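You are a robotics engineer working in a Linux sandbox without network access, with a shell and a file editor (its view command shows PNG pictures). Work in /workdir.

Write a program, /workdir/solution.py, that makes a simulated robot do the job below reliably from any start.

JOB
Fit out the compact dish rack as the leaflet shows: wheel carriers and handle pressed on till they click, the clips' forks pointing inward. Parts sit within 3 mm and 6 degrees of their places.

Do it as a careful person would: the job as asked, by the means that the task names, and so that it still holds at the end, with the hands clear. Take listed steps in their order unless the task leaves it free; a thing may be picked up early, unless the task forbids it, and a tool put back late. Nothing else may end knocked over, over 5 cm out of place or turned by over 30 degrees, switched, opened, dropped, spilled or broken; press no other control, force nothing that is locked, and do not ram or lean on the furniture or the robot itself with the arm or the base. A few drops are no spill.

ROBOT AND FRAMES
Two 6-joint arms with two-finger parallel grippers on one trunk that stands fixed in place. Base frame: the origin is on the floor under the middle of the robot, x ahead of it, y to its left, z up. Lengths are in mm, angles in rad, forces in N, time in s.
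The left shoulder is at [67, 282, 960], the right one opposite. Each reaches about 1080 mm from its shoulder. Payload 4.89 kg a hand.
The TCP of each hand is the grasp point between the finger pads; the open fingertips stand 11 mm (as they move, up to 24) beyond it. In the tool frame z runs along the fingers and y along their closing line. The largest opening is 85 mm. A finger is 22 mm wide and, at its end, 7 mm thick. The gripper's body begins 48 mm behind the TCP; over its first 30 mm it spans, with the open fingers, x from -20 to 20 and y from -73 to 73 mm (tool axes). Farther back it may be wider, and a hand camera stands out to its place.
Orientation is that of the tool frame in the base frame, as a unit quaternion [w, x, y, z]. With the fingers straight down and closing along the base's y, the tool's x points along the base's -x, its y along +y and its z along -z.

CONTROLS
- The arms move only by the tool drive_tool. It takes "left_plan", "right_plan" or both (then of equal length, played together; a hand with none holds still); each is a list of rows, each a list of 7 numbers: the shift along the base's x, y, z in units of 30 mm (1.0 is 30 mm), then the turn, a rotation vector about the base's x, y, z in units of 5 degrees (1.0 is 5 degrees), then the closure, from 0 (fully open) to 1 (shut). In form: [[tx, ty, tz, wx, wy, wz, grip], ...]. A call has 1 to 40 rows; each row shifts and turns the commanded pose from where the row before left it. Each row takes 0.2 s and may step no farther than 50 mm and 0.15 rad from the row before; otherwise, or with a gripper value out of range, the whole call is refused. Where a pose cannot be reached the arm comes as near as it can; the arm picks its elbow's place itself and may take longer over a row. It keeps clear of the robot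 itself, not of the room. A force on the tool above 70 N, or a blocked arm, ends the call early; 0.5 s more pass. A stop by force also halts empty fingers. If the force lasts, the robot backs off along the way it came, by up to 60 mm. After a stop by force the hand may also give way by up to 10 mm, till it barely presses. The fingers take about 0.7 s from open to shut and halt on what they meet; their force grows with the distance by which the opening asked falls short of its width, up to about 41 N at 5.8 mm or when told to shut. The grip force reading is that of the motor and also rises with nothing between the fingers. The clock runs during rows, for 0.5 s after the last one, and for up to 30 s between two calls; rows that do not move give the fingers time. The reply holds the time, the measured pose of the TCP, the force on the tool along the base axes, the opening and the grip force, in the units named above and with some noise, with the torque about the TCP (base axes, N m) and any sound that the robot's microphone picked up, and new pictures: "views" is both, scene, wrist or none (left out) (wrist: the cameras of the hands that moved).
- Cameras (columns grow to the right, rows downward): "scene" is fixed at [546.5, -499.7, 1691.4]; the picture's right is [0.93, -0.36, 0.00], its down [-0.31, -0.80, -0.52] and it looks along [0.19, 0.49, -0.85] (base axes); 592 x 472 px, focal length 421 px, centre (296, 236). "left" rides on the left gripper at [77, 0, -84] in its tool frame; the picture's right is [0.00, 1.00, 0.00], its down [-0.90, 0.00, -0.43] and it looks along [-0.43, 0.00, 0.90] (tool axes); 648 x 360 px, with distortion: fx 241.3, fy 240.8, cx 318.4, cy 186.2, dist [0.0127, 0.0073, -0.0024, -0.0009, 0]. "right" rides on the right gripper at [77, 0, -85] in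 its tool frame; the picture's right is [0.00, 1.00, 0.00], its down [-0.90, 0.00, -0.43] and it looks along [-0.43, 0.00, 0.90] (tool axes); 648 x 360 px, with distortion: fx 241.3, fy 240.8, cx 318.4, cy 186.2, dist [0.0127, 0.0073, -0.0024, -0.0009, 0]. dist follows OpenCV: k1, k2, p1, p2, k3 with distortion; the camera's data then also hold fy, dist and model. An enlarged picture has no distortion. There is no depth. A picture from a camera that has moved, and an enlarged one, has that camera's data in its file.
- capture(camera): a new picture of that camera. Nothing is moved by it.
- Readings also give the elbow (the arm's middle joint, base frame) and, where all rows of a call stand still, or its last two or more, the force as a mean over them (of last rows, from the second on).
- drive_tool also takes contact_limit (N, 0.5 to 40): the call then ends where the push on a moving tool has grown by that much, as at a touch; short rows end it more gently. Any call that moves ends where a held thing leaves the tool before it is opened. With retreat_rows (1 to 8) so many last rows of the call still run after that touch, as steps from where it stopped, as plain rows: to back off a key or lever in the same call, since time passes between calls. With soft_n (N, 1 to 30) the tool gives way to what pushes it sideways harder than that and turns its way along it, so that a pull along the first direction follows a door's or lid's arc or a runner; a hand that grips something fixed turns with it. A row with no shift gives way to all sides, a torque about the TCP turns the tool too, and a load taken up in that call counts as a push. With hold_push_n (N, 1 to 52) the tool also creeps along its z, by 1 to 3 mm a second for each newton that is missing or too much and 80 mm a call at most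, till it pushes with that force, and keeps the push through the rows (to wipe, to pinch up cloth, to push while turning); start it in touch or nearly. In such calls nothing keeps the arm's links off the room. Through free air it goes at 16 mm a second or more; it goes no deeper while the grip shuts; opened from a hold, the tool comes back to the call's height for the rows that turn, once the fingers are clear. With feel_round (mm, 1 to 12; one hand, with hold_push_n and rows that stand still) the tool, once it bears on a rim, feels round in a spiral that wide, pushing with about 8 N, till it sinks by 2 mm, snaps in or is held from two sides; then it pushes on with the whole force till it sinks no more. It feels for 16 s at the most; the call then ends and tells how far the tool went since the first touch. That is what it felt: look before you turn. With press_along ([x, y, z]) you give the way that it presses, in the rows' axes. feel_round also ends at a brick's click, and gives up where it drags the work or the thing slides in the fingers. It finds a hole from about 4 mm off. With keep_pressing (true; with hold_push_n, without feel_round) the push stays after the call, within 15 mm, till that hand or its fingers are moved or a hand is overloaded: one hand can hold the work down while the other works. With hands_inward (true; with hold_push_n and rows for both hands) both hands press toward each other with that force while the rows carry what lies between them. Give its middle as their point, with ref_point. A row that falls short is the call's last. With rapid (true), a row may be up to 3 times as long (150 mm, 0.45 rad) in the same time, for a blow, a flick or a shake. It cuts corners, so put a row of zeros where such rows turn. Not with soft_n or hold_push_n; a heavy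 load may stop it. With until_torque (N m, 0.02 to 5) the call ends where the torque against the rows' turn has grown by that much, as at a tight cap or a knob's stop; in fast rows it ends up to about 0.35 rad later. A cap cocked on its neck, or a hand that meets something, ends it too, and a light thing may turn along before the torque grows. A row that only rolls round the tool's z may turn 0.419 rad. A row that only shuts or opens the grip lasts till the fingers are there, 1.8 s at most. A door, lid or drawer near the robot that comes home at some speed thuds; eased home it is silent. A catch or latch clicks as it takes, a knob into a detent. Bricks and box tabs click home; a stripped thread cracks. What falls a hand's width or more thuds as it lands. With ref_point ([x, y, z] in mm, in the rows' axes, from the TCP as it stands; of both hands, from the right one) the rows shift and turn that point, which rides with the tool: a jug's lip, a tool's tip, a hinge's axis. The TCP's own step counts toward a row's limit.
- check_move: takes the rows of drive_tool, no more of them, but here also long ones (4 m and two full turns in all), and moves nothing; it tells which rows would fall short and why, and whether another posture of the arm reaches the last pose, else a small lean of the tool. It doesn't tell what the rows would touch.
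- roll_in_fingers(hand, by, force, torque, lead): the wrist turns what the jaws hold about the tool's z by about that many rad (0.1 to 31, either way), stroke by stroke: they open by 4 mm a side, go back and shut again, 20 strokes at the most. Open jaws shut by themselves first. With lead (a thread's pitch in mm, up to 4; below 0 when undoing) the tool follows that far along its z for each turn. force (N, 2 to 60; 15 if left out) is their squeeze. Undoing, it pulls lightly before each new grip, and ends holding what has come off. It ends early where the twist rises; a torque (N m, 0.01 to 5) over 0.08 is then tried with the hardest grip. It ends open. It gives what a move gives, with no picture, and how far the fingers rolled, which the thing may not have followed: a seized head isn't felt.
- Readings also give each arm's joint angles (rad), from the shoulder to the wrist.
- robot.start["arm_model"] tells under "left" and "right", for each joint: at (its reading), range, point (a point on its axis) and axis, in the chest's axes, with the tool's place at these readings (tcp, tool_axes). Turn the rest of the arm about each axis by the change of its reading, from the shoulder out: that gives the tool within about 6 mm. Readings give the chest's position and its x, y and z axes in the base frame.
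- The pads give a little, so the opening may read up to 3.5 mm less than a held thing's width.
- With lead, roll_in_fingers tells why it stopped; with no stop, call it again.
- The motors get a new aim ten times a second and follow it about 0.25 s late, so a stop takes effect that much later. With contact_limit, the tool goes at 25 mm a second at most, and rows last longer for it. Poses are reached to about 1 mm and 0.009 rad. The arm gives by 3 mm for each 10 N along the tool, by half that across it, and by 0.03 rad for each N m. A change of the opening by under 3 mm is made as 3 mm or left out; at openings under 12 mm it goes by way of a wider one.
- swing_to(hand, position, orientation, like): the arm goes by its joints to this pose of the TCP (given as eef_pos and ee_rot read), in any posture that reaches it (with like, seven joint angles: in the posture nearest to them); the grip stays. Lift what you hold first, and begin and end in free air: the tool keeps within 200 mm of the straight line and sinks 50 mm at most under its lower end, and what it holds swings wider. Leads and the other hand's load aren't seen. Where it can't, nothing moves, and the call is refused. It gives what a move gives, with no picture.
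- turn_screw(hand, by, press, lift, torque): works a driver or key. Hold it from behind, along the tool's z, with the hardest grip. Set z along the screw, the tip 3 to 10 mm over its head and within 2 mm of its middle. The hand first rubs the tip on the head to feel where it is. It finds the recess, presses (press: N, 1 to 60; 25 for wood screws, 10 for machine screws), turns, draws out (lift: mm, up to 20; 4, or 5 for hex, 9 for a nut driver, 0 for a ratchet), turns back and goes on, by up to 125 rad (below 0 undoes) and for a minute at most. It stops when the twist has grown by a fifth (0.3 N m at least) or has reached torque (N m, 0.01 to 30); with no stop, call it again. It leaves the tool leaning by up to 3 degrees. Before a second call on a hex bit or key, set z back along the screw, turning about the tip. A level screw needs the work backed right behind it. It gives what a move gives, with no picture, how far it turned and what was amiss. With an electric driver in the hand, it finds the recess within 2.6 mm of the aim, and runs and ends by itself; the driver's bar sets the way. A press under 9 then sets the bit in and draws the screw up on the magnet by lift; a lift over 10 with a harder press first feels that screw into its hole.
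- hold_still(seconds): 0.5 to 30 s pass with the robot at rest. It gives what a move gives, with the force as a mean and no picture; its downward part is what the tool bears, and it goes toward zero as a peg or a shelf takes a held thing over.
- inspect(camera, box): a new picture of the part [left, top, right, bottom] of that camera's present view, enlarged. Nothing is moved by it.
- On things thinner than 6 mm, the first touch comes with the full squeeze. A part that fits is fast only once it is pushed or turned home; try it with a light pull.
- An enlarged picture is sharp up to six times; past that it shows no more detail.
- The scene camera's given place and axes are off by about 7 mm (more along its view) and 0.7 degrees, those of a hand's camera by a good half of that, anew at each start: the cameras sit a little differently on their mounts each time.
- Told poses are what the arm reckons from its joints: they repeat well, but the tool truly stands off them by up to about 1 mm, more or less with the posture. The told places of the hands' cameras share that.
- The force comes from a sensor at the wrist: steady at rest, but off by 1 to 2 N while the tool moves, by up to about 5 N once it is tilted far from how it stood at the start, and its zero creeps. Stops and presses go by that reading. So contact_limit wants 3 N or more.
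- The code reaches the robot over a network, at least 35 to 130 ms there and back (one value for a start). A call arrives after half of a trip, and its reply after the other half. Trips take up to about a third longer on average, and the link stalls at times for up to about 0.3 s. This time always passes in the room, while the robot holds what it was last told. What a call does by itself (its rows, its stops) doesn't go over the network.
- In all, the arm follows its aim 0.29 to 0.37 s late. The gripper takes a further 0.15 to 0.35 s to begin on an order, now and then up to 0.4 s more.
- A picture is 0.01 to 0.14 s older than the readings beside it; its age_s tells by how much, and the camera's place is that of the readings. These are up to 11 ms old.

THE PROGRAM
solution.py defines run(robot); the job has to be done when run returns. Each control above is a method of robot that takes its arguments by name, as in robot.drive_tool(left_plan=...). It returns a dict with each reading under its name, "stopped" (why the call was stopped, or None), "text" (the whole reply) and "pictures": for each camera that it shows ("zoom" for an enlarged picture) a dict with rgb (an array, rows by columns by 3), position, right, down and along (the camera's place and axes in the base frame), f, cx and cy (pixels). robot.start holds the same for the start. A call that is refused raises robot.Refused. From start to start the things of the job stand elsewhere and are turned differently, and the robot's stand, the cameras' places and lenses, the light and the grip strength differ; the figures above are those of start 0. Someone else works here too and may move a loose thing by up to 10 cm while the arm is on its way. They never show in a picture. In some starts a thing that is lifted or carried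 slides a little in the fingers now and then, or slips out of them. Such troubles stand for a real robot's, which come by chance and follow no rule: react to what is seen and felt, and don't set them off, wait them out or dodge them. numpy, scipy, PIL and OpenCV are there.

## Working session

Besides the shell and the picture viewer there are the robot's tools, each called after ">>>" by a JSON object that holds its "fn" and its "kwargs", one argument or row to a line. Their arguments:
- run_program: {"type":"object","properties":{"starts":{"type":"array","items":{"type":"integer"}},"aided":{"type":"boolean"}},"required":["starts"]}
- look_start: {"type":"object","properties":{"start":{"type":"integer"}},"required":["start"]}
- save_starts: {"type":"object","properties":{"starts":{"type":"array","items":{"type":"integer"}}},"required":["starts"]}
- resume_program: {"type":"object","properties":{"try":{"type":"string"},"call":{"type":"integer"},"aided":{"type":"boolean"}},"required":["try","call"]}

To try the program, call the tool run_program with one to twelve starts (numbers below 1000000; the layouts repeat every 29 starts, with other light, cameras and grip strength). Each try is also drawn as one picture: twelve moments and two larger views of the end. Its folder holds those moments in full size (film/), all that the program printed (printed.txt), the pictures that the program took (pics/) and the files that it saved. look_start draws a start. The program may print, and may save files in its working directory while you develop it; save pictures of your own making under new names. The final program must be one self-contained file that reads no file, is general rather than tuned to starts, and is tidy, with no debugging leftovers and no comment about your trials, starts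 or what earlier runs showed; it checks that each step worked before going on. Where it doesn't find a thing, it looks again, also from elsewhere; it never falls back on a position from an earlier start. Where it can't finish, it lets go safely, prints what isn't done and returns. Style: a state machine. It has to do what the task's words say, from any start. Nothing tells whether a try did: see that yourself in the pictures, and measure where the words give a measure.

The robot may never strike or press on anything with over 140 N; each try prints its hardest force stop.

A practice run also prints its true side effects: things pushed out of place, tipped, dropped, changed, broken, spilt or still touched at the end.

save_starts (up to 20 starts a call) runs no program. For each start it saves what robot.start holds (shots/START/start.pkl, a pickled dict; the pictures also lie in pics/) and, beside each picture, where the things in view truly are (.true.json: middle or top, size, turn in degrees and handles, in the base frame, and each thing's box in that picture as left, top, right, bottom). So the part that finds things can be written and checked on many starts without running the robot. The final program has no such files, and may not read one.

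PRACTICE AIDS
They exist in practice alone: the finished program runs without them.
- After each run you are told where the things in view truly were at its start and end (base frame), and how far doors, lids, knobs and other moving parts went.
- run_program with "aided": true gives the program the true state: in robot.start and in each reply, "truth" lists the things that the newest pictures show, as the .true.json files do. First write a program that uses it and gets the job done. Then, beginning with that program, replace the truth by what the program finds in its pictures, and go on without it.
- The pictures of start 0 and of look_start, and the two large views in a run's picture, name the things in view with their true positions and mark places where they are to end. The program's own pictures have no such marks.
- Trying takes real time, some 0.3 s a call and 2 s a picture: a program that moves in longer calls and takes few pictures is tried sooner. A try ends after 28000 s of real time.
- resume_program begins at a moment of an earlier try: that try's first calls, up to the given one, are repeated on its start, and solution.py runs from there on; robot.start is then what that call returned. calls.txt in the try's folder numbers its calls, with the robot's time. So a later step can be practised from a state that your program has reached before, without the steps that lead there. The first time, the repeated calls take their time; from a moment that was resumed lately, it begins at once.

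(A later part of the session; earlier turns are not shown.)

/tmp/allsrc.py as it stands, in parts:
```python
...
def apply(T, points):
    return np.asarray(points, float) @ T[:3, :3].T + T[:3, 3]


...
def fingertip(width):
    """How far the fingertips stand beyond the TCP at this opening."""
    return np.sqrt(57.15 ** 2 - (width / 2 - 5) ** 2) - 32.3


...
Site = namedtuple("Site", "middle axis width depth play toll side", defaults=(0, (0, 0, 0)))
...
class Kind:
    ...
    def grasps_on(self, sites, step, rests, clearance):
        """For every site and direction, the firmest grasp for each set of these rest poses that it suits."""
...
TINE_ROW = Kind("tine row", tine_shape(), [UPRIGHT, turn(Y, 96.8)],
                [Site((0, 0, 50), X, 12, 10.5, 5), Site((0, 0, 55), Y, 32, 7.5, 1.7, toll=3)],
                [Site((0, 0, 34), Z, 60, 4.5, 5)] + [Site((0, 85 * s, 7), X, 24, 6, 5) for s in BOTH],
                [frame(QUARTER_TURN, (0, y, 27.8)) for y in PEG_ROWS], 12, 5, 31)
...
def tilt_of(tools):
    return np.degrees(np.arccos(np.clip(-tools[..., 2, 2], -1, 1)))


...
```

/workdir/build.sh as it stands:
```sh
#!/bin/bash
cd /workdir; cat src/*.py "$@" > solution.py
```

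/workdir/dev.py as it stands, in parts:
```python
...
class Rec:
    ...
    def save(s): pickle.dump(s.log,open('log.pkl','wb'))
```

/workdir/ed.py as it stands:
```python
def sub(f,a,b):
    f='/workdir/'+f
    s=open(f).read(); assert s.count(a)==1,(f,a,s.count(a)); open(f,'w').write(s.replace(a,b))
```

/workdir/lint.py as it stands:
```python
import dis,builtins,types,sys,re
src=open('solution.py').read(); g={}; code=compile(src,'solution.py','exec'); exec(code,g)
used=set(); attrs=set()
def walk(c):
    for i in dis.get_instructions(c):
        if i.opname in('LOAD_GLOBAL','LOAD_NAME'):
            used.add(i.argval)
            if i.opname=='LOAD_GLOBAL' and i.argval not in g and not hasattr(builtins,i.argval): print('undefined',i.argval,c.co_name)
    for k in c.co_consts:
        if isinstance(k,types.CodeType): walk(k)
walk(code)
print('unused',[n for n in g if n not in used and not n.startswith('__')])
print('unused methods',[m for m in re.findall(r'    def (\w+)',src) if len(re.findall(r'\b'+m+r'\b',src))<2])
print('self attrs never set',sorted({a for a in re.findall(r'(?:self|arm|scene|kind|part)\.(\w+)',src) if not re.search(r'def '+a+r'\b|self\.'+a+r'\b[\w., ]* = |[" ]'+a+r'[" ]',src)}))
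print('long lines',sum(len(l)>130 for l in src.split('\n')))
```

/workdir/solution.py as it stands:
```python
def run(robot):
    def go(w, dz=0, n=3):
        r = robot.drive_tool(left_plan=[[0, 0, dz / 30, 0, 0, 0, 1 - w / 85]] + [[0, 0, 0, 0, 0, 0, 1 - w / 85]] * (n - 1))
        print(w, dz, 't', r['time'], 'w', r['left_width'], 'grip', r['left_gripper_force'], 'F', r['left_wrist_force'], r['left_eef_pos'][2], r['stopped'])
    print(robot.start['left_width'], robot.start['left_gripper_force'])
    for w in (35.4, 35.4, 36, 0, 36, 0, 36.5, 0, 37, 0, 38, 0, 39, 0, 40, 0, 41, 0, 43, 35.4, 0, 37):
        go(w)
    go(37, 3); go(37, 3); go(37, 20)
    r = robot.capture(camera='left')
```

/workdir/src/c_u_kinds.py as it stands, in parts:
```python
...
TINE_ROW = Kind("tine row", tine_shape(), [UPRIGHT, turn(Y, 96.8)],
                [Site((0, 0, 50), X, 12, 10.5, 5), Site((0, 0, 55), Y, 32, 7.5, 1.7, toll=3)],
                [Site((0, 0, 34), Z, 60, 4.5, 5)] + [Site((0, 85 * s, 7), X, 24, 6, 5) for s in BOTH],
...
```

```bash
cd /workdir; ls runs/018_start13 runs/018_start13/pics runs/018_start13/film; cat > /tmp/g.py <<'EOF'
from st import *
for play in (1.7,2.5,3,4):
    s=Site((0, 0, 55), Y, 32, 7.5, play, toll=3)
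    gs=TINE_ROW.grasps_on([s],15,range(len(TINE_ROW.rests)),2.0)
    for g in gs[::2]:
        if g.fits[0]: print(play, 'tilt',round(tilt_of(g.tool)), 'tip', apply(g.tool,fingertip(32)*Z).round(1), round(g.cost,2))
EOF
PYTHONPATH=. python3 /tmp/g.py; python3 - <<'EOF'
from PIL import Image
import glob
f=sorted(glob.glob('/workdir/runs/018_start13/pics/*left.png'))[-1]
im=Image.open(f); print(im.size)
im.crop((162,150,486,360)).resize((1296,840),Image.BICUBIC).point(lambda v:int(255*(v/255)**.6)).save('/tmp/s.png')
EOF
```

```text
runs/018_start13:
calls.txt
film
film.png
pics
printed.txt
solution.py

runs/018_start13/film:
00_0s.png
01_21s.png
02_86s.png
03_106s.png
04_126s.png
05_167s.png
06_205s.png
07_262s.png
08_308s.png
09_361s.png
10_452s.png
11_509s.png

runs/018_start13/pics:
285_left.json
285_left.png
(648, 360)Traceback (most recent call last):
  File "/tmp/g.py", line 1, in <module>
    from st import *
  File "/workdir/st.py", line 6, in <module>
    exec(compile(src,'/tmp/allsrc.py','exec'))
    ~~~~^^^^^^^^^^^^^^^^^^^^^^^^^^^^^^^^^^^^^^
  File "/tmp/allsrc.py", line 12, in <module>
    import cv2
ModuleNotFoundError: No module named 'cv2'
```

View /tmp/s.png

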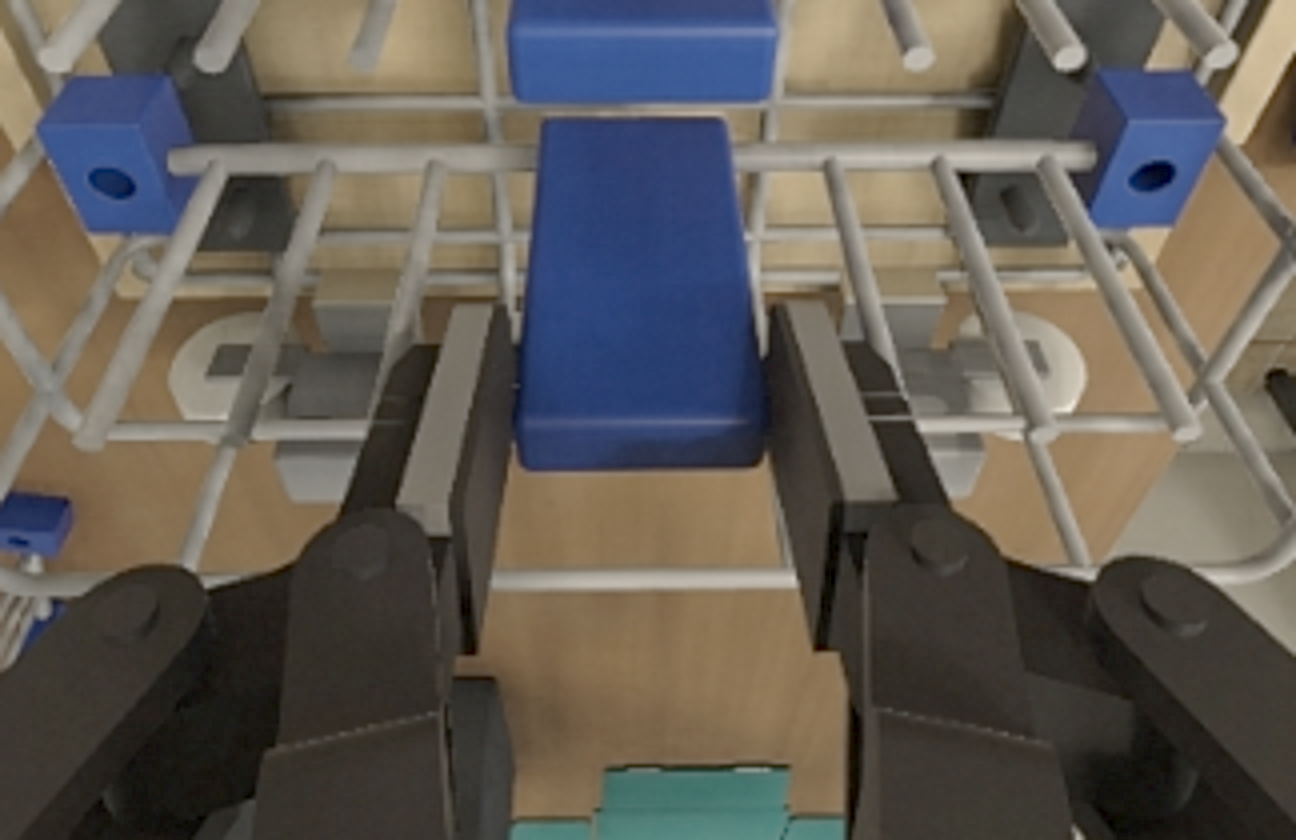

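```bash
cd /workdir; cp /tmp/g.py t35.py; python3 t35.py; for r in 013_start0 014_start10 016_start15; do grep -n "Site((0, 0, 5" runs/$r/solution.py | cut -c1-160; done
```

```text
1.7 tilt 0 tip [ 0.   0.  47.5] 3.94
1.7 tilt 15 tip [-1.9  0.  47.8] 3.75
1.7 tilt 30 tip [-3.8  0.  48.5] 3.71
1.7 tilt 45 tip [-3.9  0.  48.3] 3.68
1.7 tilt 60 tip [-5.5  0.  49.5] 3.61
1.7 tilt 60 tip [-0.1  0.  49.2] 3.96
1.7 tilt 60 tip [ 5.5  0.  49.5] 3.61
1.7 tilt 60 tip [ 0.1  0.  49.2] 3.96
1.7 tilt 45 tip [ 3.9  0.  48.3] 3.68
1.7 tilt 45 tip [-1.4  0.  49.3] 4.17
1.7 tilt 30 tip [ 3.8  0.  48.5] 3.71
1.7 tilt 15 tip [ 1.9  0.  47.8] 3.75
2.5 tilt 0 tip [ 0.   0.  47.5] 3.94
2.5 tilt 15 tip [-1.9  0.  47.8] 3.75
2.5 tilt 30 tip [-3.8  0.  48.5] 3.71
2.5 tilt 45 tip [-3.9  0.  48.3] 3.68
2.5 tilt 60 tip [-5.5  0.  49.5] 3.61
2.5 tilt 60 tip [-0.1  0.  49.2] 3.96
2.5 tilt 60 tip [ 5.5  0.  49.5] 3.61
2.5 tilt 60 tip [ 0.1  0.  49.2] 3.96
2.5 tilt 45 tip [ 3.9  0.  48.3] 3.68
2.5 tilt 45 tip [-1.4  0.  49.3] 4.17
2.5 tilt 30 tip [ 3.8  0.  48.5] 3.71
2.5 tilt 15 tip [ 1.9  0.  47.8] 3.75
3 tilt 0 tip [ 0.   0.  47.5] 3.94
3 tilt 15 tip [-1.9  0.  47.8] 3.75
3 tilt 30 tip [-3.8  0.  48.5] 3.71
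3 tilt 45 tip [-3.9  0.  48.3] 3.68
3 tilt 60 tip [-5.5  0.  49.5] 3.61
3 tilt 60 tip [-0.1  0.  49.2] 3.96
3 tilt 60 tip [ 5.5  0.  49.5] 3.61
3 tilt 60 tip [ 0.1  0.  49.2] 3.96
3 tilt 45 tip [ 3.9  0.  48.3] 3.68
3 tilt 45 tip [-1.4  0.  49.3] 4.17
3 tilt 30 tip [ 3.8  0.  48.5] 3.71
3 tilt 15 tip [ 1.9  0.  47.8] 3.75
4 tilt 0 tip [ 2.   0.  47.5] 3.94
4 tilt 15 tip [-6.8  0.  49. ] 3.77
4 tilt 30 tip [-1.3  0.  48.8] 3.78
4 tilt 45 tip [-6.7  0.  51.1] 3.75
4 tilt 60 tip [-1.3  0.  54.2] 4.07
4 tilt 60 tip [ 0.  0. 55.] 4.39
4 tilt 60 tip [ 1.3  0.  54.2] 4.07
4 tilt 60 tip [ 0.  0. 55.] 4.39
4 tilt 45 tip [ 6.7  0.  51.1] 3.75
4 tilt 45 tip [-2.5  0.  54.6] 4.97
4 tilt 30 tip [ 4.7  0.  50.8] 3.78
4 tilt 15 tip [ 6.8  0.  49. ] 3.77
387:                [Site((0, 0, 50), X, 12, 10.5, 5), Site((0, 0, 57), Y, 32, 6, 4)],
387:                [Site((0, 0, 50), X, 12, 10.5, 5)],
397:                [Site((0, 0, 50), X, 12, 10.5, 5), Site((0, 0, 55), Y, 32, 7.5, 2.5, toll=3)],
```

```bash
cd /workdir; grep -n "Y, 32" runs/014_start10/solution.py | cut -c1-200; python3 - <<'EOF'
from ed import sub
sub('src/c_u_kinds.py', "Site((0, 0, 55), Y, 32, 7.5, 1.7, toll=3)", "Site((0, 0, 58), Y, 32, 4, 2.4, toll=3)")
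EOF
sed -i 's/for play in .*/for play in (2.4,):/; s/Site((0, 0, 55), Y, 32, 7.5/Site((0, 0, 58), Y, 32, 4/; s/if g.fits\[0\]: print(play,/print(play, g.fits,/' t35.py; python3 t35.py; cat stats.py; for s in 13 16 17 18 19 2; do python3 stats.py 017_start$s | cut -c1-260; done 2>&1 | head -120
```

```text
388:                [Site((0, 0, 34), Z, 60, 4.5, 5), Site((0, 0, 60), Y, 32, 2.5, 3)] + [Site((0, 85 * s, 7), X, 24, 6, 5) for s in BOTH],
396:               [Site((0, 0, 83), X, 6, 7.5, 6), Site((0, 0, 83), Y, 32, 7.5, 5)], [],
2.4 (True, False, False) tilt 0 tip [ 0.  0. 54.] 4.5
2.4 (True, False, False) tilt 15 tip [-1.   0.  54.1] 4.25
2.4 (True, False, False) tilt 30 tip [-2.   0.  54.5] 4.17
2.4 (True, False, False) tilt 45 tip [ 0.7  0.  51.6] 4.04
2.4 (True, False, False) tilt 60 tip [-2.5  0.  54.3] 3.94
2.4 (True, False, True) tilt 60 tip [ 0.3  0.  52.4] 4.17
2.4 (False, False, True) tilt 75 tip [-1.9  0.  55.4] 4.01
2.4 (False, False, True) tilt 90 tip [-4.  0. 53.] 3.68
2.4 (False, False, True) tilt 105 tip [-2.6  0.  63.9] 4.17
2.4 (False, False, True) tilt 120 tip [ 0.3  0.  63.6] 4.25
2.4 (False, False, True) tilt 135 tip [ 1.8  0.  63.3] 4.1
2.4 (False, False, True) tilt 150 tip [ 3.1  0.  62.7] 3.83
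2.4 (False, True, False) tilt 135 tip [-1.8  0.  63.3] 4.1
2.4 (False, True, False) tilt 120 tip [-0.3  0.  63.6] 4.25
2.4 (False, True, False) tilt 105 tip [ 2.6  0.  63.9] 4.17
2.4 (False, True, False) tilt 90 tip [ 4.  0. 53.] 3.68
2.4 (False, True, False) tilt 75 tip [ 1.9  0.  55.4] 4.01
2.4 (True, False, False) tilt 60 tip [ 2.5  0.  54.3] 3.94
2.4 (True, True, False) tilt 60 tip [-0.3  0.  52.4] 4.17
2.4 (True, False, False) tilt 45 tip [-0.7  0.  51.6] 4.04
2.4 (True, True, False) tilt 45 tip [-1.8  0.  52.7] 4.39
2.4 (True, False, False) tilt 30 tip [ 2.   0.  54.5] 4.17
2.4 (True, False, False) tilt 15 tip [ 1.   0.  54.1] 4.25
import re,sys,glob,collections,numpy as np
R=collections.defaultdict(list)
for f in sorted(sum([glob.glob(f'runs/{r}_start*/log.txt') for r in sys.argv[1].split(',')],[])):
    cur=None
    for l in open(f):
        m=re.search(r'MOVE (.*?) (left|right) .*> (\S+) w(\d+) tilt (\S+)',l)
        if m: mv=m.groups()
        if '== insert' in l: cur=[]; R[mv[0]].append((f.split('/')[1][9:],mv,cur))
        elif '==' in l: cur=None
        m=re.search(r'     (\w+) off \[(.*?)\]',l)
        if m and cur is not None and m.group(1)!='above': cur.append((m.group(1),np.array(m.group(2).split(),float),'snap' in l))
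for k in R:
    if len(sys.argv)>2 and k[:4] not in sys.argv[2]: continue
    direct=[c for _,_,c in R[k] if c and not any(t in('felt','probe') for t,_,_ in c)]
    E=np.array([c[-1][1] for c in direct])
    print(k,len(R[k]),'direct',len(direct),'end mean',E.mean(0).round(1),'sd',E.std(0).round(1),'zmax',E[:,2].max())
    for s,mv,c in R[k]:
        if c and (any(t in('felt','probe') for t,_,_ in c) or c[-1][1][2]>3): print('    ',s,mv[1][0],mv[2],'w'+mv[3],mv[4],' '.join('%s(%.1f %.1f %.1f)%s'%(t[0],*v,'*'*sn) for t,v,sn in c))
```

```bash
cd /workdir; python3 stats.py 017 | cut -c1-260; grep -h "TROUBLE\|HEARD.*left the" runs/017_start{2,16,17,18,19}/log.txt | cut -c1-150; tail -qn1 runs/017*/log.txt; grep -c "== drag" runs/017*/log.txt
```

```text
wheel carrier 24 direct 24 end mean [ 0.2 -0.3  0.9] sd [0.4 0.4 0.4] zmax 2.19
tine row 29 direct 25 end mean [ 0.   0.2 -0.5] sd [0.3 0.2 0.4] zmax 0.37
     13 l S3 w32 15/15 i(0.6 -0.4 8.6) p(0.5 -1.1 8.4) p(-0.3 1.3 0.6) p(-0.2 1.3 0.5) p(0.1 1.3 0.3) e(-0.0 1.2 0.3)
     17 l S1 w12 0/0 i(-0.4 0.4 7.9) p(-1.0 -0.2 9.3) p(0.6 0.3 -0.5)
     18 l S0 w12 0/0 i(0.2 0.3 6.1) p(-1.5 -0.3 8.3) p(1.3 0.5 8.1) p(0.3 0.6 -0.7)
     2 l S1 w12 0/0 i(0.1 -0.0 6.2) p(-0.7 0.8 11.9) p(1.1 0.8 14.5) p(0.1 1.5 5.9) p(0.0 1.2 5.5) p(-0.1 0.9 5.2) e(-0.2 1.0 5.2)
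basket 2 direct 2 end mean [ 0.4  0.2 -0.1] sd [0.4 0.  0. ] zmax -0.08
divider 6 direct 5 end mean [ 0.2 -0.   1.6] sd [0.4 0.4 0.3] zmax 1.99
     17 r S2 w6 2/0 i(0.3 0.4 71.3) p(-0.3 -2.7 71.7) p(-0.0 1.1 1.6) p(-0.0 1.0 1.6) p(-0.0 0.8 1.5) e(-0.0 0.8 1.6)
clip 5 direct 3 end mean [-0.3  0.1  0. ] sd [0.1 0.4 0.2] zmax 0.16
     17 l S1 w20 15/15 i(-0.0 0.3 12.5) p(0.9 -1.1 13.3) p(-0.6 1.9 15.3) p(-0.4 -0.1 12.7) p(0.5 0.3 11.9) p(0.1 -3.8 15.7) p(-0.3 3.2 15.3)
     2 l S0 w20 30/30 i(0.2 -0.5 15.9) p(0.2 -1.2 16.0) p(-0.4 2.2 18.5) p(-0.6 0.0 2.6) p(-0.6 0.0 2.6) p(-0.5 0.0 2.6) e(-0.5 0.0 2.6)
handle 3 direct 2 end mean [-0.4  0.1  0.3] sd [0.2 0.7 0.8] zmax 1.12
     17 l S0 w18 60/30 i(-0.6 -0.2 13.7) p(-0.5 1.1 12.9) p(0.1 -0.7 14.6) p(1.6 0.1 15.8) p(-0.6 0.5 13.8) p(-0.1 3.5 15.5) p(-0.6 -3.3 15.2)
[205] TROUBLE the wheel carrier slipped out
[299] TROUBLE the left hand was stopped as it rose
[178] TROUBLE the right hand was stopped as it rose
[388] TROUBLE the tine row doesn't seem to sit right
[48] TROUBLE the wheel carrier isn't where it was seen
[416] TROUBLE the tine row doesn't seem to sit right
[317] TROUBLE the left hand was stopped as it rose
[396] TROUBLE the tine row doesn't seem to sit right
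[421] TROUBLE the tine row isn't where it was seen
[453] TROUBLE the left hand didn't get where it should
[456] TROUBLE the left hand didn't get where it should
[371] real time 1726 cpu 277 robot time 939.8 946.3
[478] real time 2160 cpu 331 robot time 1270.4 1277.0
[611] real time 2263 cpu 163 robot time 1298.5 1305.0
[506] real time 2151 cpu 309 robot time 1226.3 1232.8
[555] real time 2862 cpu 485 robot time 1573.8 1580.8
[670] real time 2547 cpu 273 robot time 1586.4 1593.0
runs/017_start13/log.txt:0
runs/017_start16/log.txt:1
runs/017_start17/log.txt:1
runs/017_start18/log.txt:0
runs/017_start19/log.txt:3
runs/017_start2/log.txt:2
```

```bash
cd /workdir; awk '/MOVE/{p=0} /MOVE (clip.*S1|handle.*S0)/{p=1} p{print}' runs/017_start17/log.txt | grep -v "==" | cut -c1-170;  awk '/MOVE/{p=0} /MOVE (tine.*S1|clip.*S0)/{p=1} p{print}' runs/017_start2/log.txt | grep -v "==" | grep -v "fitted\|align\|stock" | cut -c1-170
```

```text
[376] MOVE clip left r0(652,-289) > S1 w20 tilt 15/15 cost 2.8
[379]     look#58 clip shift [ 1.71  0.87 -0.58] rot [-0.02  0.01 -0.27] support 0.97 n 137
[384]     down off [-0.01 -0.59  0.6 ] 0.4deg F [ 1.7 -0.1  1.2] M [ 0.05  0.26 -0.06] w 30.4  
[385]     shut off [-0.01 -0.59  0.5 ] 0.4deg F [1.5 0.  1. ] M [ 0.04  0.23 -0.04] w 19.9  
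[389]     look#59 clip shift [ 0.2   0.28 -1.3 ] rot [-0.84  0.18 -0.55] support 0.96 n 99
[390]     look#60 rack shift [ 1.38  0.08 -0.36] rot [-0.03 -0.11  0.04] support 0.68 n 524
[394]     in off [-0.03  0.35 12.46] 0.3deg F [ 1.7 -1.   0. ] M [0.16 0.23 0.09] w 19.9 contact 
[399]     probe off [ 0.87 -1.15 13.26] 0.3deg F [ 0.2 -0.4  3.2] M [0.11 0.34 0.09] w 19.9 contact 
[402]     probe off [-0.63  1.85 15.26] 0.3deg F [ 0.3 -0.8  1.1] M [0.05 0.14 0.05] w 19.9 contact 
[407]     probe off [-0.43 -0.05 12.66] 0.3deg F [ 1.7 -0.9 -0.2] M [0.17 0.24 0.08] w 19.9 contact 
[412]     probe off [ 0.47  0.35 11.86] 0.5deg F [ 1.2 -1.  -1.4] M [0.12 0.15 0.05] w 19.9 contact 
[415]     probe off [ 0.07 -3.75 15.66] 0.3deg F [0.8 0.2 1.2] M [-0.04  0.13  0.07] w 19.9 contact 
[419]     probe off [-0.33  3.25 15.26] 0.3deg F [ 1.1 -0.5  0.6] M [0.07 0.16 0.06] w 19.9 contact 
[422]     look#61 clip shift [ 0.27  0.22 -0.2 ] rot [-0.19  0.03 -0.17] support 0.96 n 97
[423]     look#62 rack shift [ 1.38  0.49 -1.  ] rot [-0.01 -0.02 -0.11] support 0.65 n 530
[427]     in off [-0.31 -0.31  0.1 ] 0.3deg F [0.1 0.9 5.5] M [0.09 0.19 0.08] w 19.9  
[428]     eased off [-0.41 -0.41  0.1 ] 0.4deg F [3.8 1.6 0.8] M [-0.01  0.11  0.04] w 19.9  
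[432]     look#63 clip shift [-0.67 -0.52  0.34] rot [ 0.54 -0.21  0.31] support 0.99 n 117
[523] MOVE handle right r3(651,-206) > S0 w18 tilt 60/30 cost 6.5
[527]     look#73 handle shift [-1.51  7.15 -0.49] rot [ 0.05  0.02 -3.01] support 0.98 n 96
[527] MOVE handle left r3(650,-200) > S0 w18 tilt 60/30 cost 6.5
[532]     look#74 handle shift [ 0.55 -0.24 -0.26] rot [ 0.01 -0.02  2.89] support 1.00 n 61
[537]     down off [ 0.44 -0.25 -0.46] 0.4deg F [1.4 0.8 2.9] M [-0.1   0.47 -0.04] w 28.3  
[538]     shut off [ 0.44 -0.25 -0.46] 0.4deg F [1.1 0.7 3.1] M [-0.09  0.47 -0.03] w 18.1  
[541]     look#75 handle shift [ 0.44 -0.19 -1.71] rot [-0.5  -0.57 -1.39] support 0.77 n 63
[542]     look#76 rack shift [ 1.45 -0.27 -0.84] rot [-0.02 -0.   -0.29] support 0.69 n 816
[546]     in off [-0.55 -0.17 13.73] 0.4deg F [1.9 1.3 1.5] M [-0.06  0.22 -0.18] w 18.1 contact 
[551]     probe off [-0.45  1.13 12.93] 0.8deg F [-1.6  0.1  0.5] M [-0.17  0.22 -0.29] w 18.1 contact 
[556]     probe off [ 0.05 -0.67 14.63] 0.3deg F [1.1 1.7 0.7] M [-0.1   0.22 -0.15] w 18.1 contact 
[561]     probe off [ 1.65  0.13 15.83] 0.3deg F [0.8 2.  2.1] M [-0.19  0.18 -0.1 ] w 18.1 contact 
[566]     probe off [-0.55  0.53 13.83] 0.5deg F [1.2 0.9 1.5] M [-0.08  0.13 -0.14] w 18.1 contact 
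[569]     probe off [-0.05  3.53 15.53] 0.3deg F [0.7 1.6 2.4] M [-0.19  0.21 -0.14] w 18.1 contact 
[574]     probe off [-0.55 -3.27 15.23] 0.3deg F [1.5 1.2 0.2] M [-0.12  0.2  -0.11] w 18.1 contact 
[577]     look#77 handle shift [ 0.04 -1.57  1.25] rot [-1.1   0.46  0.66] support 0.86 n 65
[578]     look#78 rack shift [ 1.5  -0.43 -1.3 ] rot [-0.06  0.02 -0.3 ] support 0.73 n 767
[581]     in off [-0.58 -0.88  2.12] 0.7deg F [-3.4 -0.5 11.2] M [-0.38  0.21 -0.21] w 18.1  
[582]     pressed off [-0.58 -0.78  1.92] 0.9deg F [-4.4 -0.7 15.3] M [-0.41  0.22 -0.25] w 18.1  
[583]     HEARD snap None
[583]     pressed off [-0.58 -0.68  1.02] 1.1deg F [-5.7 -0.1 21. ] M [-0.58  0.29 -0.25] w 18.1  snap
[584]     eased off [-0.58 -0.68  1.12] 1.2deg F [1.4 0.8 1.7] M [-0.12  0.14 -0.09] w 18.1  
[588]     look#79 handle shift [ 0.41 -0.23 -0.72] rot [0.16 0.32 0.52] support 0.99 n 93
[609]   aligned [ 1.66 -0.1   0.  ] 0.76
[609]   aligned [-0.26 -0.62 -0.58] 0.79
[609]   fitted tine row 2 0.8 0.8 784
[609]   fitted divider 0 0.7 0.93 225
[609]   fitted tine row 4 1.2 0.76 801
[609]   fitted tine row 3 0.8 0.78 791
[609]   fitted divider 1 1.1 0.91 129
[609]   fitted tine row 0 0.8 0.8 796
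[609]   fitted tine row 1 1.1 0.8 754
[609]   fitted divider 2 1.5 1.0 130
[609]   fitted wheel carrier 3 1.3 0.82 342
[609]   fitted wheel carrier 2 1.3 0.72 304
[609]   fitted wheel carrier 0 1.0 0.75 417
[609]   fitted basket 0 0.9 0.76 2252
[609]   fitted wheel carrier 1 1.3 0.77 516
[609]   fitted clip 1 0.7 0.87 190
[609]   fitted handle 0 2.4 0.86 299
[609]   fitted clip 0 1.2 0.96 296
[609] stock {} 
[611] real time 2263 cpu 163 robot time 1298.5 1305.0
[348] MOVE tine row left r0(722,357) > S1 w12 tilt 0/0 cost 0.3
[350]     look#34 tine row shift [ 0.16 -0.01 -0.31] rot [ 0.    0.01 -0.02] support 0.92 n 173
[353]     down off [0.43 0.37 0.09] 0.2deg F [-0.8 -1.1  0.5] M [ 0.16 -0.12  0.02] w 22.0  
[354]     shut off [0.53 0.27 0.09] 0.4deg F [-0.7 -0.2  0. ] M [ 0.06 -0.1   0.  ] w 12.0  
[357]     look#35 tine row shift [ 0.54  0.61 -1.52] rot [ 0.43 -0.95  0.09] support 0.84 n 125
[358]     look#36 rack shift [ 0.3  -0.47 -0.18] rot [-0.16 -0.2  -0.56] support 0.73 n 2040
[362]     in off [ 0.12 -0.02  6.22] 0.2deg F [-1.   0.4  0.3] M [-0.02 -0.17  0.02] w 12.0 contact 
[367]     probe off [-0.68  0.78 11.92] 0.2deg F [-0.3  0.8 -1.4] M [-0.08 -0.15  0.01] w 12.0 contact 
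[370]     probe off [ 1.12  0.78 14.52] 0.3deg F [-0.9  0.4 -1.1] M [-0.03 -0.12 -0.03] w 12.0 contact 
[374]     probe off [0.12 1.48 5.92] 0.2deg F [-1.9 -0.5  0.4] M [-0.06 -0.28 -0.02] w 12.0 contact 
[375]     pressed off [0.02 1.18 5.52] 0.5deg F [-3.7  0.2  3.2] M [ 0.   -0.37 -0.01] w 12.0  
[376]     pressed off [-0.08  0.88  5.22] 0.7deg F [-3.9 -0.7  9. ] M [0.05 0.19 0.06] w 12.0  
[377]     eased off [-0.18  0.98  5.22] 0.7deg F [-1.  -0.3 -0.5] M [ 0.05 -0.15 -0.02] w 12.0  
[381]     look#37 tine row shift [ 0.96  0.97 -1.03] rot [ 0.05 -0.17 -0.  ] support 0.86 n 174
[541] MOVE clip left r0(689,-322) > S0 w20 tilt 30/30 cost 4.9
[545]     look#69 clip shift [-2.62 -0.67 -0.4 ] rot [ 0.02 -0.02 -0.42] support 0.99 n 146
[549]     down off [-0.4   0.51  0.04] 0.1deg F [-0.1 -0.2 -0.2] M [0.02 0.02 0.01] w 30.0  
[550]     shut off [-0.3   0.61  0.14] 0.5deg F [-0.7 -0.3 -0.1] M [ 0.01 -0.06  0.07] w 20.0  
[553]     look#70 clip shift [ 0.09 -0.21 -0.64] rot [ 0.31 -0.08  0.2 ] support 0.87 n 85
[554]     look#71 rack shift [ 0.67 -0.29 -1.28] rot [ 0.01 -0.05 -0.38] support 0.71 n 499
[558]     in off [ 0.21 -0.47 15.93] 0.4deg F [-0.8 -0.2 -1.8] M [-0.08 -0.06  0.06] w 20.0 contact 
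[563]     probe off [ 0.21 -1.17 16.03] 0.4deg F [-1.4 -0.5 -0.5] M [-0.06 -0.04  0.06] w 20.0 contact 
[568]     probe off [-0.39  2.23 18.53] 0.4deg F [-1.6 -0.7  0.5] M [ 0.06 -0.14  0.09] w 20.0 contact 
[573]     probe off [-0.59  0.03  2.63] 0.6deg F [-0.2 -0.5  1.2] M [ 0.09 -0.02  0.04] w 20.0 contact 
[574]     pressed off [-0.59  0.03  2.63] 0.6deg F [-0.8 -0.5  5.6] M [0.09 0.05 0.04] w 20.0  
[575]     pressed off [-0.49  0.03  2.63] 0.6deg F [-1.4 -0.5  9.1] M [0.1  0.08 0.05] w 20.0  
[576]     eased off [-0.49  0.03  2.63] 0.6deg F [-0.2 -0.4  0.3] M [ 0.05 -0.01  0.04] w 20.0  
[580]     look#72 clip shift [-0.13  0.12  0.48] rot [0.29 0.24 0.33] support 0.99 n 121
```

```bash
cd /workdir; ./build.sh devtail.py && python3 lint.py
```

```text
unused ['run', 'traceback']
unused methods ['__getattr__']
self attrs never set []
long lines 19
```

>>> {"fn": "run_program", "kwargs": {
  "starts": [13,16,18,19,3,7]
}}

```text
start 13: the program ran to its end; ended at 1254 s after 566 calls; force stops 0; side effects: none; picture: runs/019_start13/film.png
truly, at the start (base frame, mm): tine row middle [678.0, 381.0, 772.0], turned 3.0 degrees; tine row middle [757.0, 394.0, 772.0], turned 1.0 degrees; tine row middle [882.0, 384.0, 772.0], turned -3.0 degrees; tine row middle [973.0, 171.0, 772.0], turned 1.0 degrees; tine row middle [1011.0, 425.0, 772.0], turned 164.0 degrees; narrow cutlery basket middle [865.0, -358.0, 777.0], turned -80.0 degrees; basket divider middle [874.0, -189.0, 791.0], turned -1.0 degrees; basket divider middle [873.0, -229.0, 791.0], turned -1.0 degrees; basket divider middle [873.0, -266.0, 791.0], turned -1.0 degrees; stem glass clip middle [604.0, -375.0, 749.0], turned -165.0 degrees; stem glass clip middle [717.0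, -378.0, 749.0], turned -104.0 degrees; wheel carrier middle [636.0, -215.0, 750.0], turned 133.0 degrees; wheel carrier middle [712.0, -237.0, 763.0], turned 8.0 degrees; wheel carrier middle [1032.0, -252.0, 750.0], turned 24.0 degrees; wheel carrier middle [787.0, -228.0, 763.0], turned -3.0 degrees; rack handle middle [604.0, 120.0, 749.0], turned 97.0 degrees
truly, at the end (base frame, mm): tine row middle [776.0, 46.0, 800.0], turned 89.0 degrees; tine row middle [775.0, 6.0, 800.0], turned 90.0 degrees; tine row middle [776.0, 86.0, 800.0], turned 90.0 degrees; tine row middle [776.0, 126.0, 800.0], turned 90.0 degrees; tine row middle [776.0, 166.0, 800.0], turned 90.0 degrees; narrow cutlery basket middle [776.0, -66.0, 805.0], turned -90.0 degrees; basket divider middle [823.0, -66.0, 818.0], turned -90.0 degrees; basket divider middle [729.0, -66.0, 818.0], turned -90.0 degrees; basket divider middle [776.0, -66.0, 818.0], turned -90.0 degrees; stem glass clip middle [874.0, 66.0, 853.0], turned -90.0 degrees; stem glass clip middle [874.0, 146.0, 853.0], turned -90.0 degrees; wheel carrier middle [712.0, 226.0, 779.0], turned -90.0 degrees; wheel carrier middle [711.0, -136.0, 779.0], turned 90.0 degrees; wheel carrier middle [840.0, 225.0, 779.0], turned -90.0 degrees; wheel carrier middle [839.0, -137.0, 779.0], turned -90.0 degrees; rack handle middle [658.0, 45.0, 856.0], turned 90.0 degrees
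Trouble: the clip isn't where it was seen
The rack is fitted out.

start 16: the program ran to its end; ended at 1276 s after 581 calls; force stops 0; side effects: none; picture: runs/019_start16/film.png
truly, at the start (base frame, mm): tine row middle [697.0, 357.0, 772.0], turned 1.0 degrees; tine row middle [757.0, 362.0, 772.0], turned 0.0 degrees; tine row middle [810.0, 379.0, 772.0], turned -6.0 degrees; tine row middle [876.0, 380.0, 772.0], turned 9.0 degrees; tine row middle [1027.0, 403.0, 772.0], turned -132.0 degrees; narrow cutlery basket middle [871.0, -379.0, 777.0], turned -91.0 degrees; basket divider middle [888.0, -184.0, 791.0], turned 5.0 degrees; basket divider middle [891.0, -224.0, 791.0], turned 5.0 degrees; basket divider middle [894.0, -261.0, 791.0], turned 5.0 degrees; stem glass clip middle [750.0, -217.0, 749.0], turned -26.0 degrees; stem glass clip middle [724.0, -391.0, 749.0], turned 117.0 degrees; wheel carrier middle [592.0, -107.0, 750.0], turned 41.0 degrees; wheel carrier middle [982.0, -254.0, 750.0], turned -170.0 degrees; wheel carrier middle [645.0, -239.0, 750.0], turned -57.0 degrees; wheel carrier middle [988.0, -69.0, 750.0], turned 180.0 degrees; rack handle middle [634.0, 437.0, 749.0], turned -111.0 degrees
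truly, at the end (base frame, mm): tine row middle [774.0, 46.0, 800.0], turned 90.0 degrees; tine row middle [775.0, 87.0, 800.0], turned 90.0 degrees; tine row middle [774.0, 6.0, 800.0], turned -90.0 degrees; tine row middle [775.0, 126.0, 800.0], turned 90.0 degrees; tine row middle [775.0, 166.0, 800.0], turned -90.0 degrees; narrow cutlery basket middle [774.0, -65.0, 805.0], turned -90.0 degrees; basket divider middle [821.0, -65.0, 818.0], turned -90.0 degrees; basket divider middle [727.0, -65.0, 818.0], turned -90.0 degrees; basket divider middle [774.0, -65.0, 818.0], turned -90.0 degrees; stem glass clip middle [873.0, 65.0, 853.0], turned -91.0 degrees; stem glass clip middle [873.0, 145.0, 853.0], turned -90.0 degrees; wheel carrier middle [712.0, 226.0, 779.0], turned -91.0 degrees; wheel carrier middle [710.0, -136.0, 779.0], turned -90.0 degrees; wheel carrier middle [840.0, 225.0, 779.0], turned -91.0 degrees; wheel carrier middle [838.0, -137.0, 779.0], turned -91.0 degrees; rack handle middle [657.0, 45.0, 856.0], turned 90.0 degrees
The rack is fitted out.

start 18: the program ran to its end; ended at 1580 s after 674 calls; force stops 0; side effects: none; picture: runs/019_start18/film.png
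truly, at the start (base frame, mm): tine row middle [688.0, 291.0, 772.0], turned 6.0 degrees; tine row middle [758.0, 255.0, 772.0], turned 1.0 degrees; tine row middle [805.0, 266.0, 772.0], turned -3.0 degrees; tine row middle [865.0, 256.0, 772.0], turned 3.0 degrees; tine row middle [984.0, 313.0, 772.0], turned -53.0 degrees; narrow cutlery basket middle [805.0, -467.0, 777.0], turned -89.0 degrees; basket divider middle [903.0, -291.0, 791.0], turned -14.0 degrees; basket divider middle [893.0, -329.0, 791.0], turned -14.0 degrees; basket divider middle [884.0, -365.0, 791.0], turned -14.0 degrees; stem glass clip middle [983.0, -204.0, 749.0], turned 108.0 degrees; stem glass clip middle [668.0, -447.0, 749.0], turned -178.0 degrees; wheel carrier middle [613.0, -72.0, 750.0], turned 173.0 degrees; wheel carrier middle [653.0, -316.0, 750.0], turned -147.0 degrees; wheel carrier middle [773.0, -348.0, 750.0], turned -62.0 degrees; wheel carrier middle [967.0, -48.0, 750.0], turned -42.0 degrees; rack handle middle [632.0, 273.0, 754.0], turned -98.0 degrees
truly, at the end (base frame, mm): tine row middle [775.0, -54.0, 800.0], turned 90.0 degrees; tine row middle [775.0, -94.0, 800.0], turned 90.0 degrees; tine row middle [775.0, 26.0, 800.0], turned 90.0 degrees; tine row middle [775.0, -14.0, 800.0], turned 90.0 degrees; tine row middle [776.0, 66.0, 800.0], turned 90.0 degrees; narrow cutlery basket middle [776.0, -166.0, 805.0], turned -90.0 degrees; basket divider middle [823.0, -165.0, 818.0], turned -90.0 degrees; basket divider middle [729.0, -165.0, 818.0], turned -90.0 degrees; basket divider middle [776.0, -166.0, 818.0], turned -89.0 degrees; stem glass clip middle [873.0, 46.0, 853.0], turned -90.0 degrees; stem glass clip middle [873.0, -34.0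, 853.0], turned -90.0 degrees; wheel carrier middle [711.0, -236.0, 779.0], turned -90.0 degrees; wheel carrier middle [711.0, 126.0, 779.0], turned -90.0 degrees; wheel carrier middle [839.0, 125.0, 779.0], turned -90.0 degrees; wheel carrier middle [839.0, -237.0, 779.0], turned -90.0 degrees; rack handle middle [657.0, -55.0, 856.0], turned 90.0 degrees
Trouble: the tine row slipped out
Trouble: the tine row slipped out
Trouble: the left hand didn't get where it should
Trouble: the left hand didn't get where it should
Trouble: the left hand didn't get where it should
Trouble: the left hand didn't get where it should
The rack is fitted out.

start 19: the program ran to its end; ended at 1583 s after 676 calls; force stops 0; side effects: none; picture: runs/019_start19/film.png
truly, at the start (base frame, mm): tine row middle [808.0, 424.0, 772.0], turned 10.0 degrees; tine row middle [749.0, 406.0, 772.0], turned 178.0 degrees; tine row middle [1054.0, 370.0, 772.0], turned -18.0 degrees; tine row middle [899.0, 434.0, 772.0], turned -12.0 degrees; tine row middle [978.0, 397.0, 772.0], turned -3.0 degrees; narrow cutlery basket middle [893.0, -323.0, 777.0], turned -89.0 degrees; basket divider middle [937.0, -148.0, 791.0], turned -3.0 degrees; basket divider middle [935.0, -188.0, 791.0], turned -3.0 degrees; basket divider middle [933.0, -224.0, 791.0], turned -3.0 degrees; stem glass clip middle [732.0, -268.0, 749.0], turned -99.0 degrees; stem glass clip middle [697.0, -330.0, 749.0], turned 34.0 degrees; wheel carrier middle [702.0, -162.0, 763.0], turned -4.0 degrees; wheel carrier middle [746.0, -169.0, 763.0], turned -3.0 degrees; wheel carrier middle [824.0, -184.0, 750.0], turned -53.0 degrees; wheel carrier middle [1039.0, -162.0, 750.0], turned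 -175.0 degrees; rack handle middle [688.0, 441.0, 754.0], turned -98.0 degrees
truly, at the end (base frame, mm): tine row middle [824.0, 56.0, 800.0], turned 90.0 degrees; tine row middle [825.0, 96.0, 800.0], turned -90.0 degrees; tine row middle [825.0, 216.0, 800.0], turned 90.0 degrees; tine row middle [825.0, 137.0, 800.0], turned -90.0 degrees; tine row middle [825.0, 176.0, 800.0], turned 90.0 degrees; narrow cutlery basket middle [825.0, -15.0, 805.0], turned -90.0 degrees; basket divider middle [825.0, -15.0, 818.0], turned 91.0 degrees; basket divider middle [872.0, -14.0, 818.0], turned 91.0 degrees; basket divider middle [778.0, -16.0, 818.0], turned 90.0 degrees; stem glass clip middle [923.0, 117.0, 853.0], turned -90.0 degrees; stem glass clip middle [923.0, 197.0, 853.0], turned -90.0 degrees; wheel carrier middle [889.0, -86.0, 779.0], turned -90.0 degrees; wheel carrier middle [761.0, -86.0, 779.0], turned -90.0 degrees; wheel carrier middle [889.0, 276.0, 779.0], turned -90.0 degrees; wheel carrier middle [761.0, 276.0, 779.0], turned -90.0 degrees; rack handle middle [707.0, 95.0, 856.0], turned 90.0 degrees
Trouble: the handle slipped out
The rack is fitted out.

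start 3: the program ran to its end; ended at 1013 s after 455 calls; force stops 0; side effects: none; picture: runs/019_start3/film.png
truly, at the start (base frame, mm): tine row middle [697.0, 457.0, 772.0], turned 1.0 degrees; tine row middle [759.0, 460.0, 772.0], turned -2.0 degrees; tine row middle [812.0, 470.0, 772.0], turned -6.0 degrees; tine row middle [865.0, 453.0, 772.0], turned 2.0 degrees; tine row middle [993.0, 405.0, 772.0], turned -88.0 degrees; narrow cutlery basket middle [842.0, -268.0, 777.0], turned -93.0 degrees; basket divider middle [885.0, -92.0, 791.0], turned 0.0 degrees; basket divider middle [885.0, -132.0, 791.0], turned 0.0 degrees; basket divider middle [885.0, -169.0, 791.0], turned 0.0 degrees; stem glass clip middle [649.0, -206.0, 749.0], turned -90.0 degrees; stem glass clip middle [689.0, -278.0, 749.0], turned 178.0 degrees; wheel carrier middle [632.0, -123.0, 750.0], turned 135.0 degrees; wheel carrier middle [975.0, -134.0, 750.0], turned 13.0 degrees; wheel carrier middle [737.0, -146.0, 763.0], turned 13.0 degrees; wheel carrier middle [802.0, -126.0, 763.0], turned -5.0 degrees; rack handle middle [627.0, 484.0, 749.0], turned -68.0 degrees
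truly, at the end (base frame, mm): tine row middle [774.0, 146.0, 800.0], turned 90.0 degrees; tine row middle [774.0, 186.0, 800.0], turned 90.0 degrees; tine row middle [774.0, 227.0, 800.0], turned -90.0 degrees; tine row middle [775.0, 106.0, 800.0], turned 90.0 degrees; tine row middle [774.0, 266.0, 800.0], turned -90.0 degrees; narrow cutlery basket middle [775.0, 34.0, 805.0], turned -90.0 degrees; basket divider middle [822.0, 33.0, 818.0], turned 90.0 degrees; basket divider middle [775.0, 34.0, 818.0], turned 90.0 degrees; basket divider middle [728.0, 34.0, 818.0], turned 90.0 degrees; stem glass clip middle [872.0, 166.0, 853.0], turned -90.0 degrees; stem glass clip middle [872.0, 246.0, 853.0], turned -90.0 degrees; wheel carrier middle [710.0, 325.0, 779.0], turned -90.0 degrees; wheel carrier middle [838.0, 326.0, 779.0], turned -90.0 degrees; wheel carrier middle [839.0, -36.0, 779.0], turned 91.0 degrees; wheel carrier middle [711.0, -37.0, 779.0], turned -89.0 degrees; rack handle middle [657.0, 144.0, 856.0], turned 90.0 degrees
The rack is fitted out.

start 7: the program ran to its end; ended at 1413 s after 648 calls; force stops 0; side effects: none; picture: runs/019_start7/film.png
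truly, at the start (base frame, mm): tine row middle [700.0, 321.0, 772.0], turned -1.0 degrees; tine row middle [746.0, 303.0, 772.0], turned -3.0 degrees; tine row middle [965.0, 122.0, 772.0], turned -1.0 degrees; tine row middle [864.0, 312.0, 772.0], turned 168.0 degrees; tine row middle [993.0, 312.0, 772.0], turned 41.0 degrees; narrow cutlery basket middle [883.0, -400.0, 777.0], turned 97.0 degrees; basket divider middle [873.0, -234.0, 791.0], turned -1.0 degrees; basket divider middle [872.0, -274.0, 791.0], turned -1.0 degrees; basket divider middle [872.0, -311.0, 791.0], turned -1.0 degrees; stem glass clip middle [649.0, -310.0, 749.0], turned -24.0 degrees; stem glass clip middle [677.0, -410.0, 749.0], turned 135.0 degrees; wheel carrier middle [959.0, -185.0, 750.0], turned -169.0 degrees; wheel carrier middle [609.0, -179.0, 750.0], turned -178.0 degrees; wheel carrier middle [737.0, -300.0, 763.0], turned -17.0 degrees; wheel carrier middle [799.0, -263.0, 763.0], turned 2.0 degrees; rack handle middle [644.0, 313.0, 749.0], turned -76.0 degrees
truly, at the end (base frame, mm): tine row middle [776.0, -4.0, 800.0], turned 90.0 degrees; tine row middle [775.0, -44.0, 800.0], turned 90.0 degrees; tine row middle [776.0, 117.0, 800.0], turned 90.0 degrees; tine row middle [776.0, 37.0, 800.0], turned 90.0 degrees; tine row middle [776.0, 76.0, 800.0], turned 90.0 degrees; narrow cutlery basket middle [776.0, -115.0, 805.0], turned 90.0 degrees; basket divider middle [823.0, -115.0, 818.0], turned -89.0 degrees; basket divider middle [776.0, -116.0, 818.0], turned -89.0 degrees; basket divider middle [729.0, -115.0, 818.0], turned -89.0 degrees; stem glass clip middle [873.0, 97.0, 853.0], turned -90.0 degrees; stem glass clip middle [873.0, 16.0, 853.0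], turned -90.0 degrees; wheel carrier middle [840.0, 176.0, 779.0], turned -90.0 degrees; wheel carrier middle [839.0, -186.0, 779.0], turned -90.0 degrees; wheel carrier middle [711.0, -186.0, 779.0], turned -90.0 degrees; wheel carrier middle [712.0, 176.0, 779.0], turned 90.0 degrees; rack handle middle [676.0, 50.0, 789.0], turned 90.0 degrees
Trouble: the handle doesn't seem to sit right
Not done: 1 x handle
```

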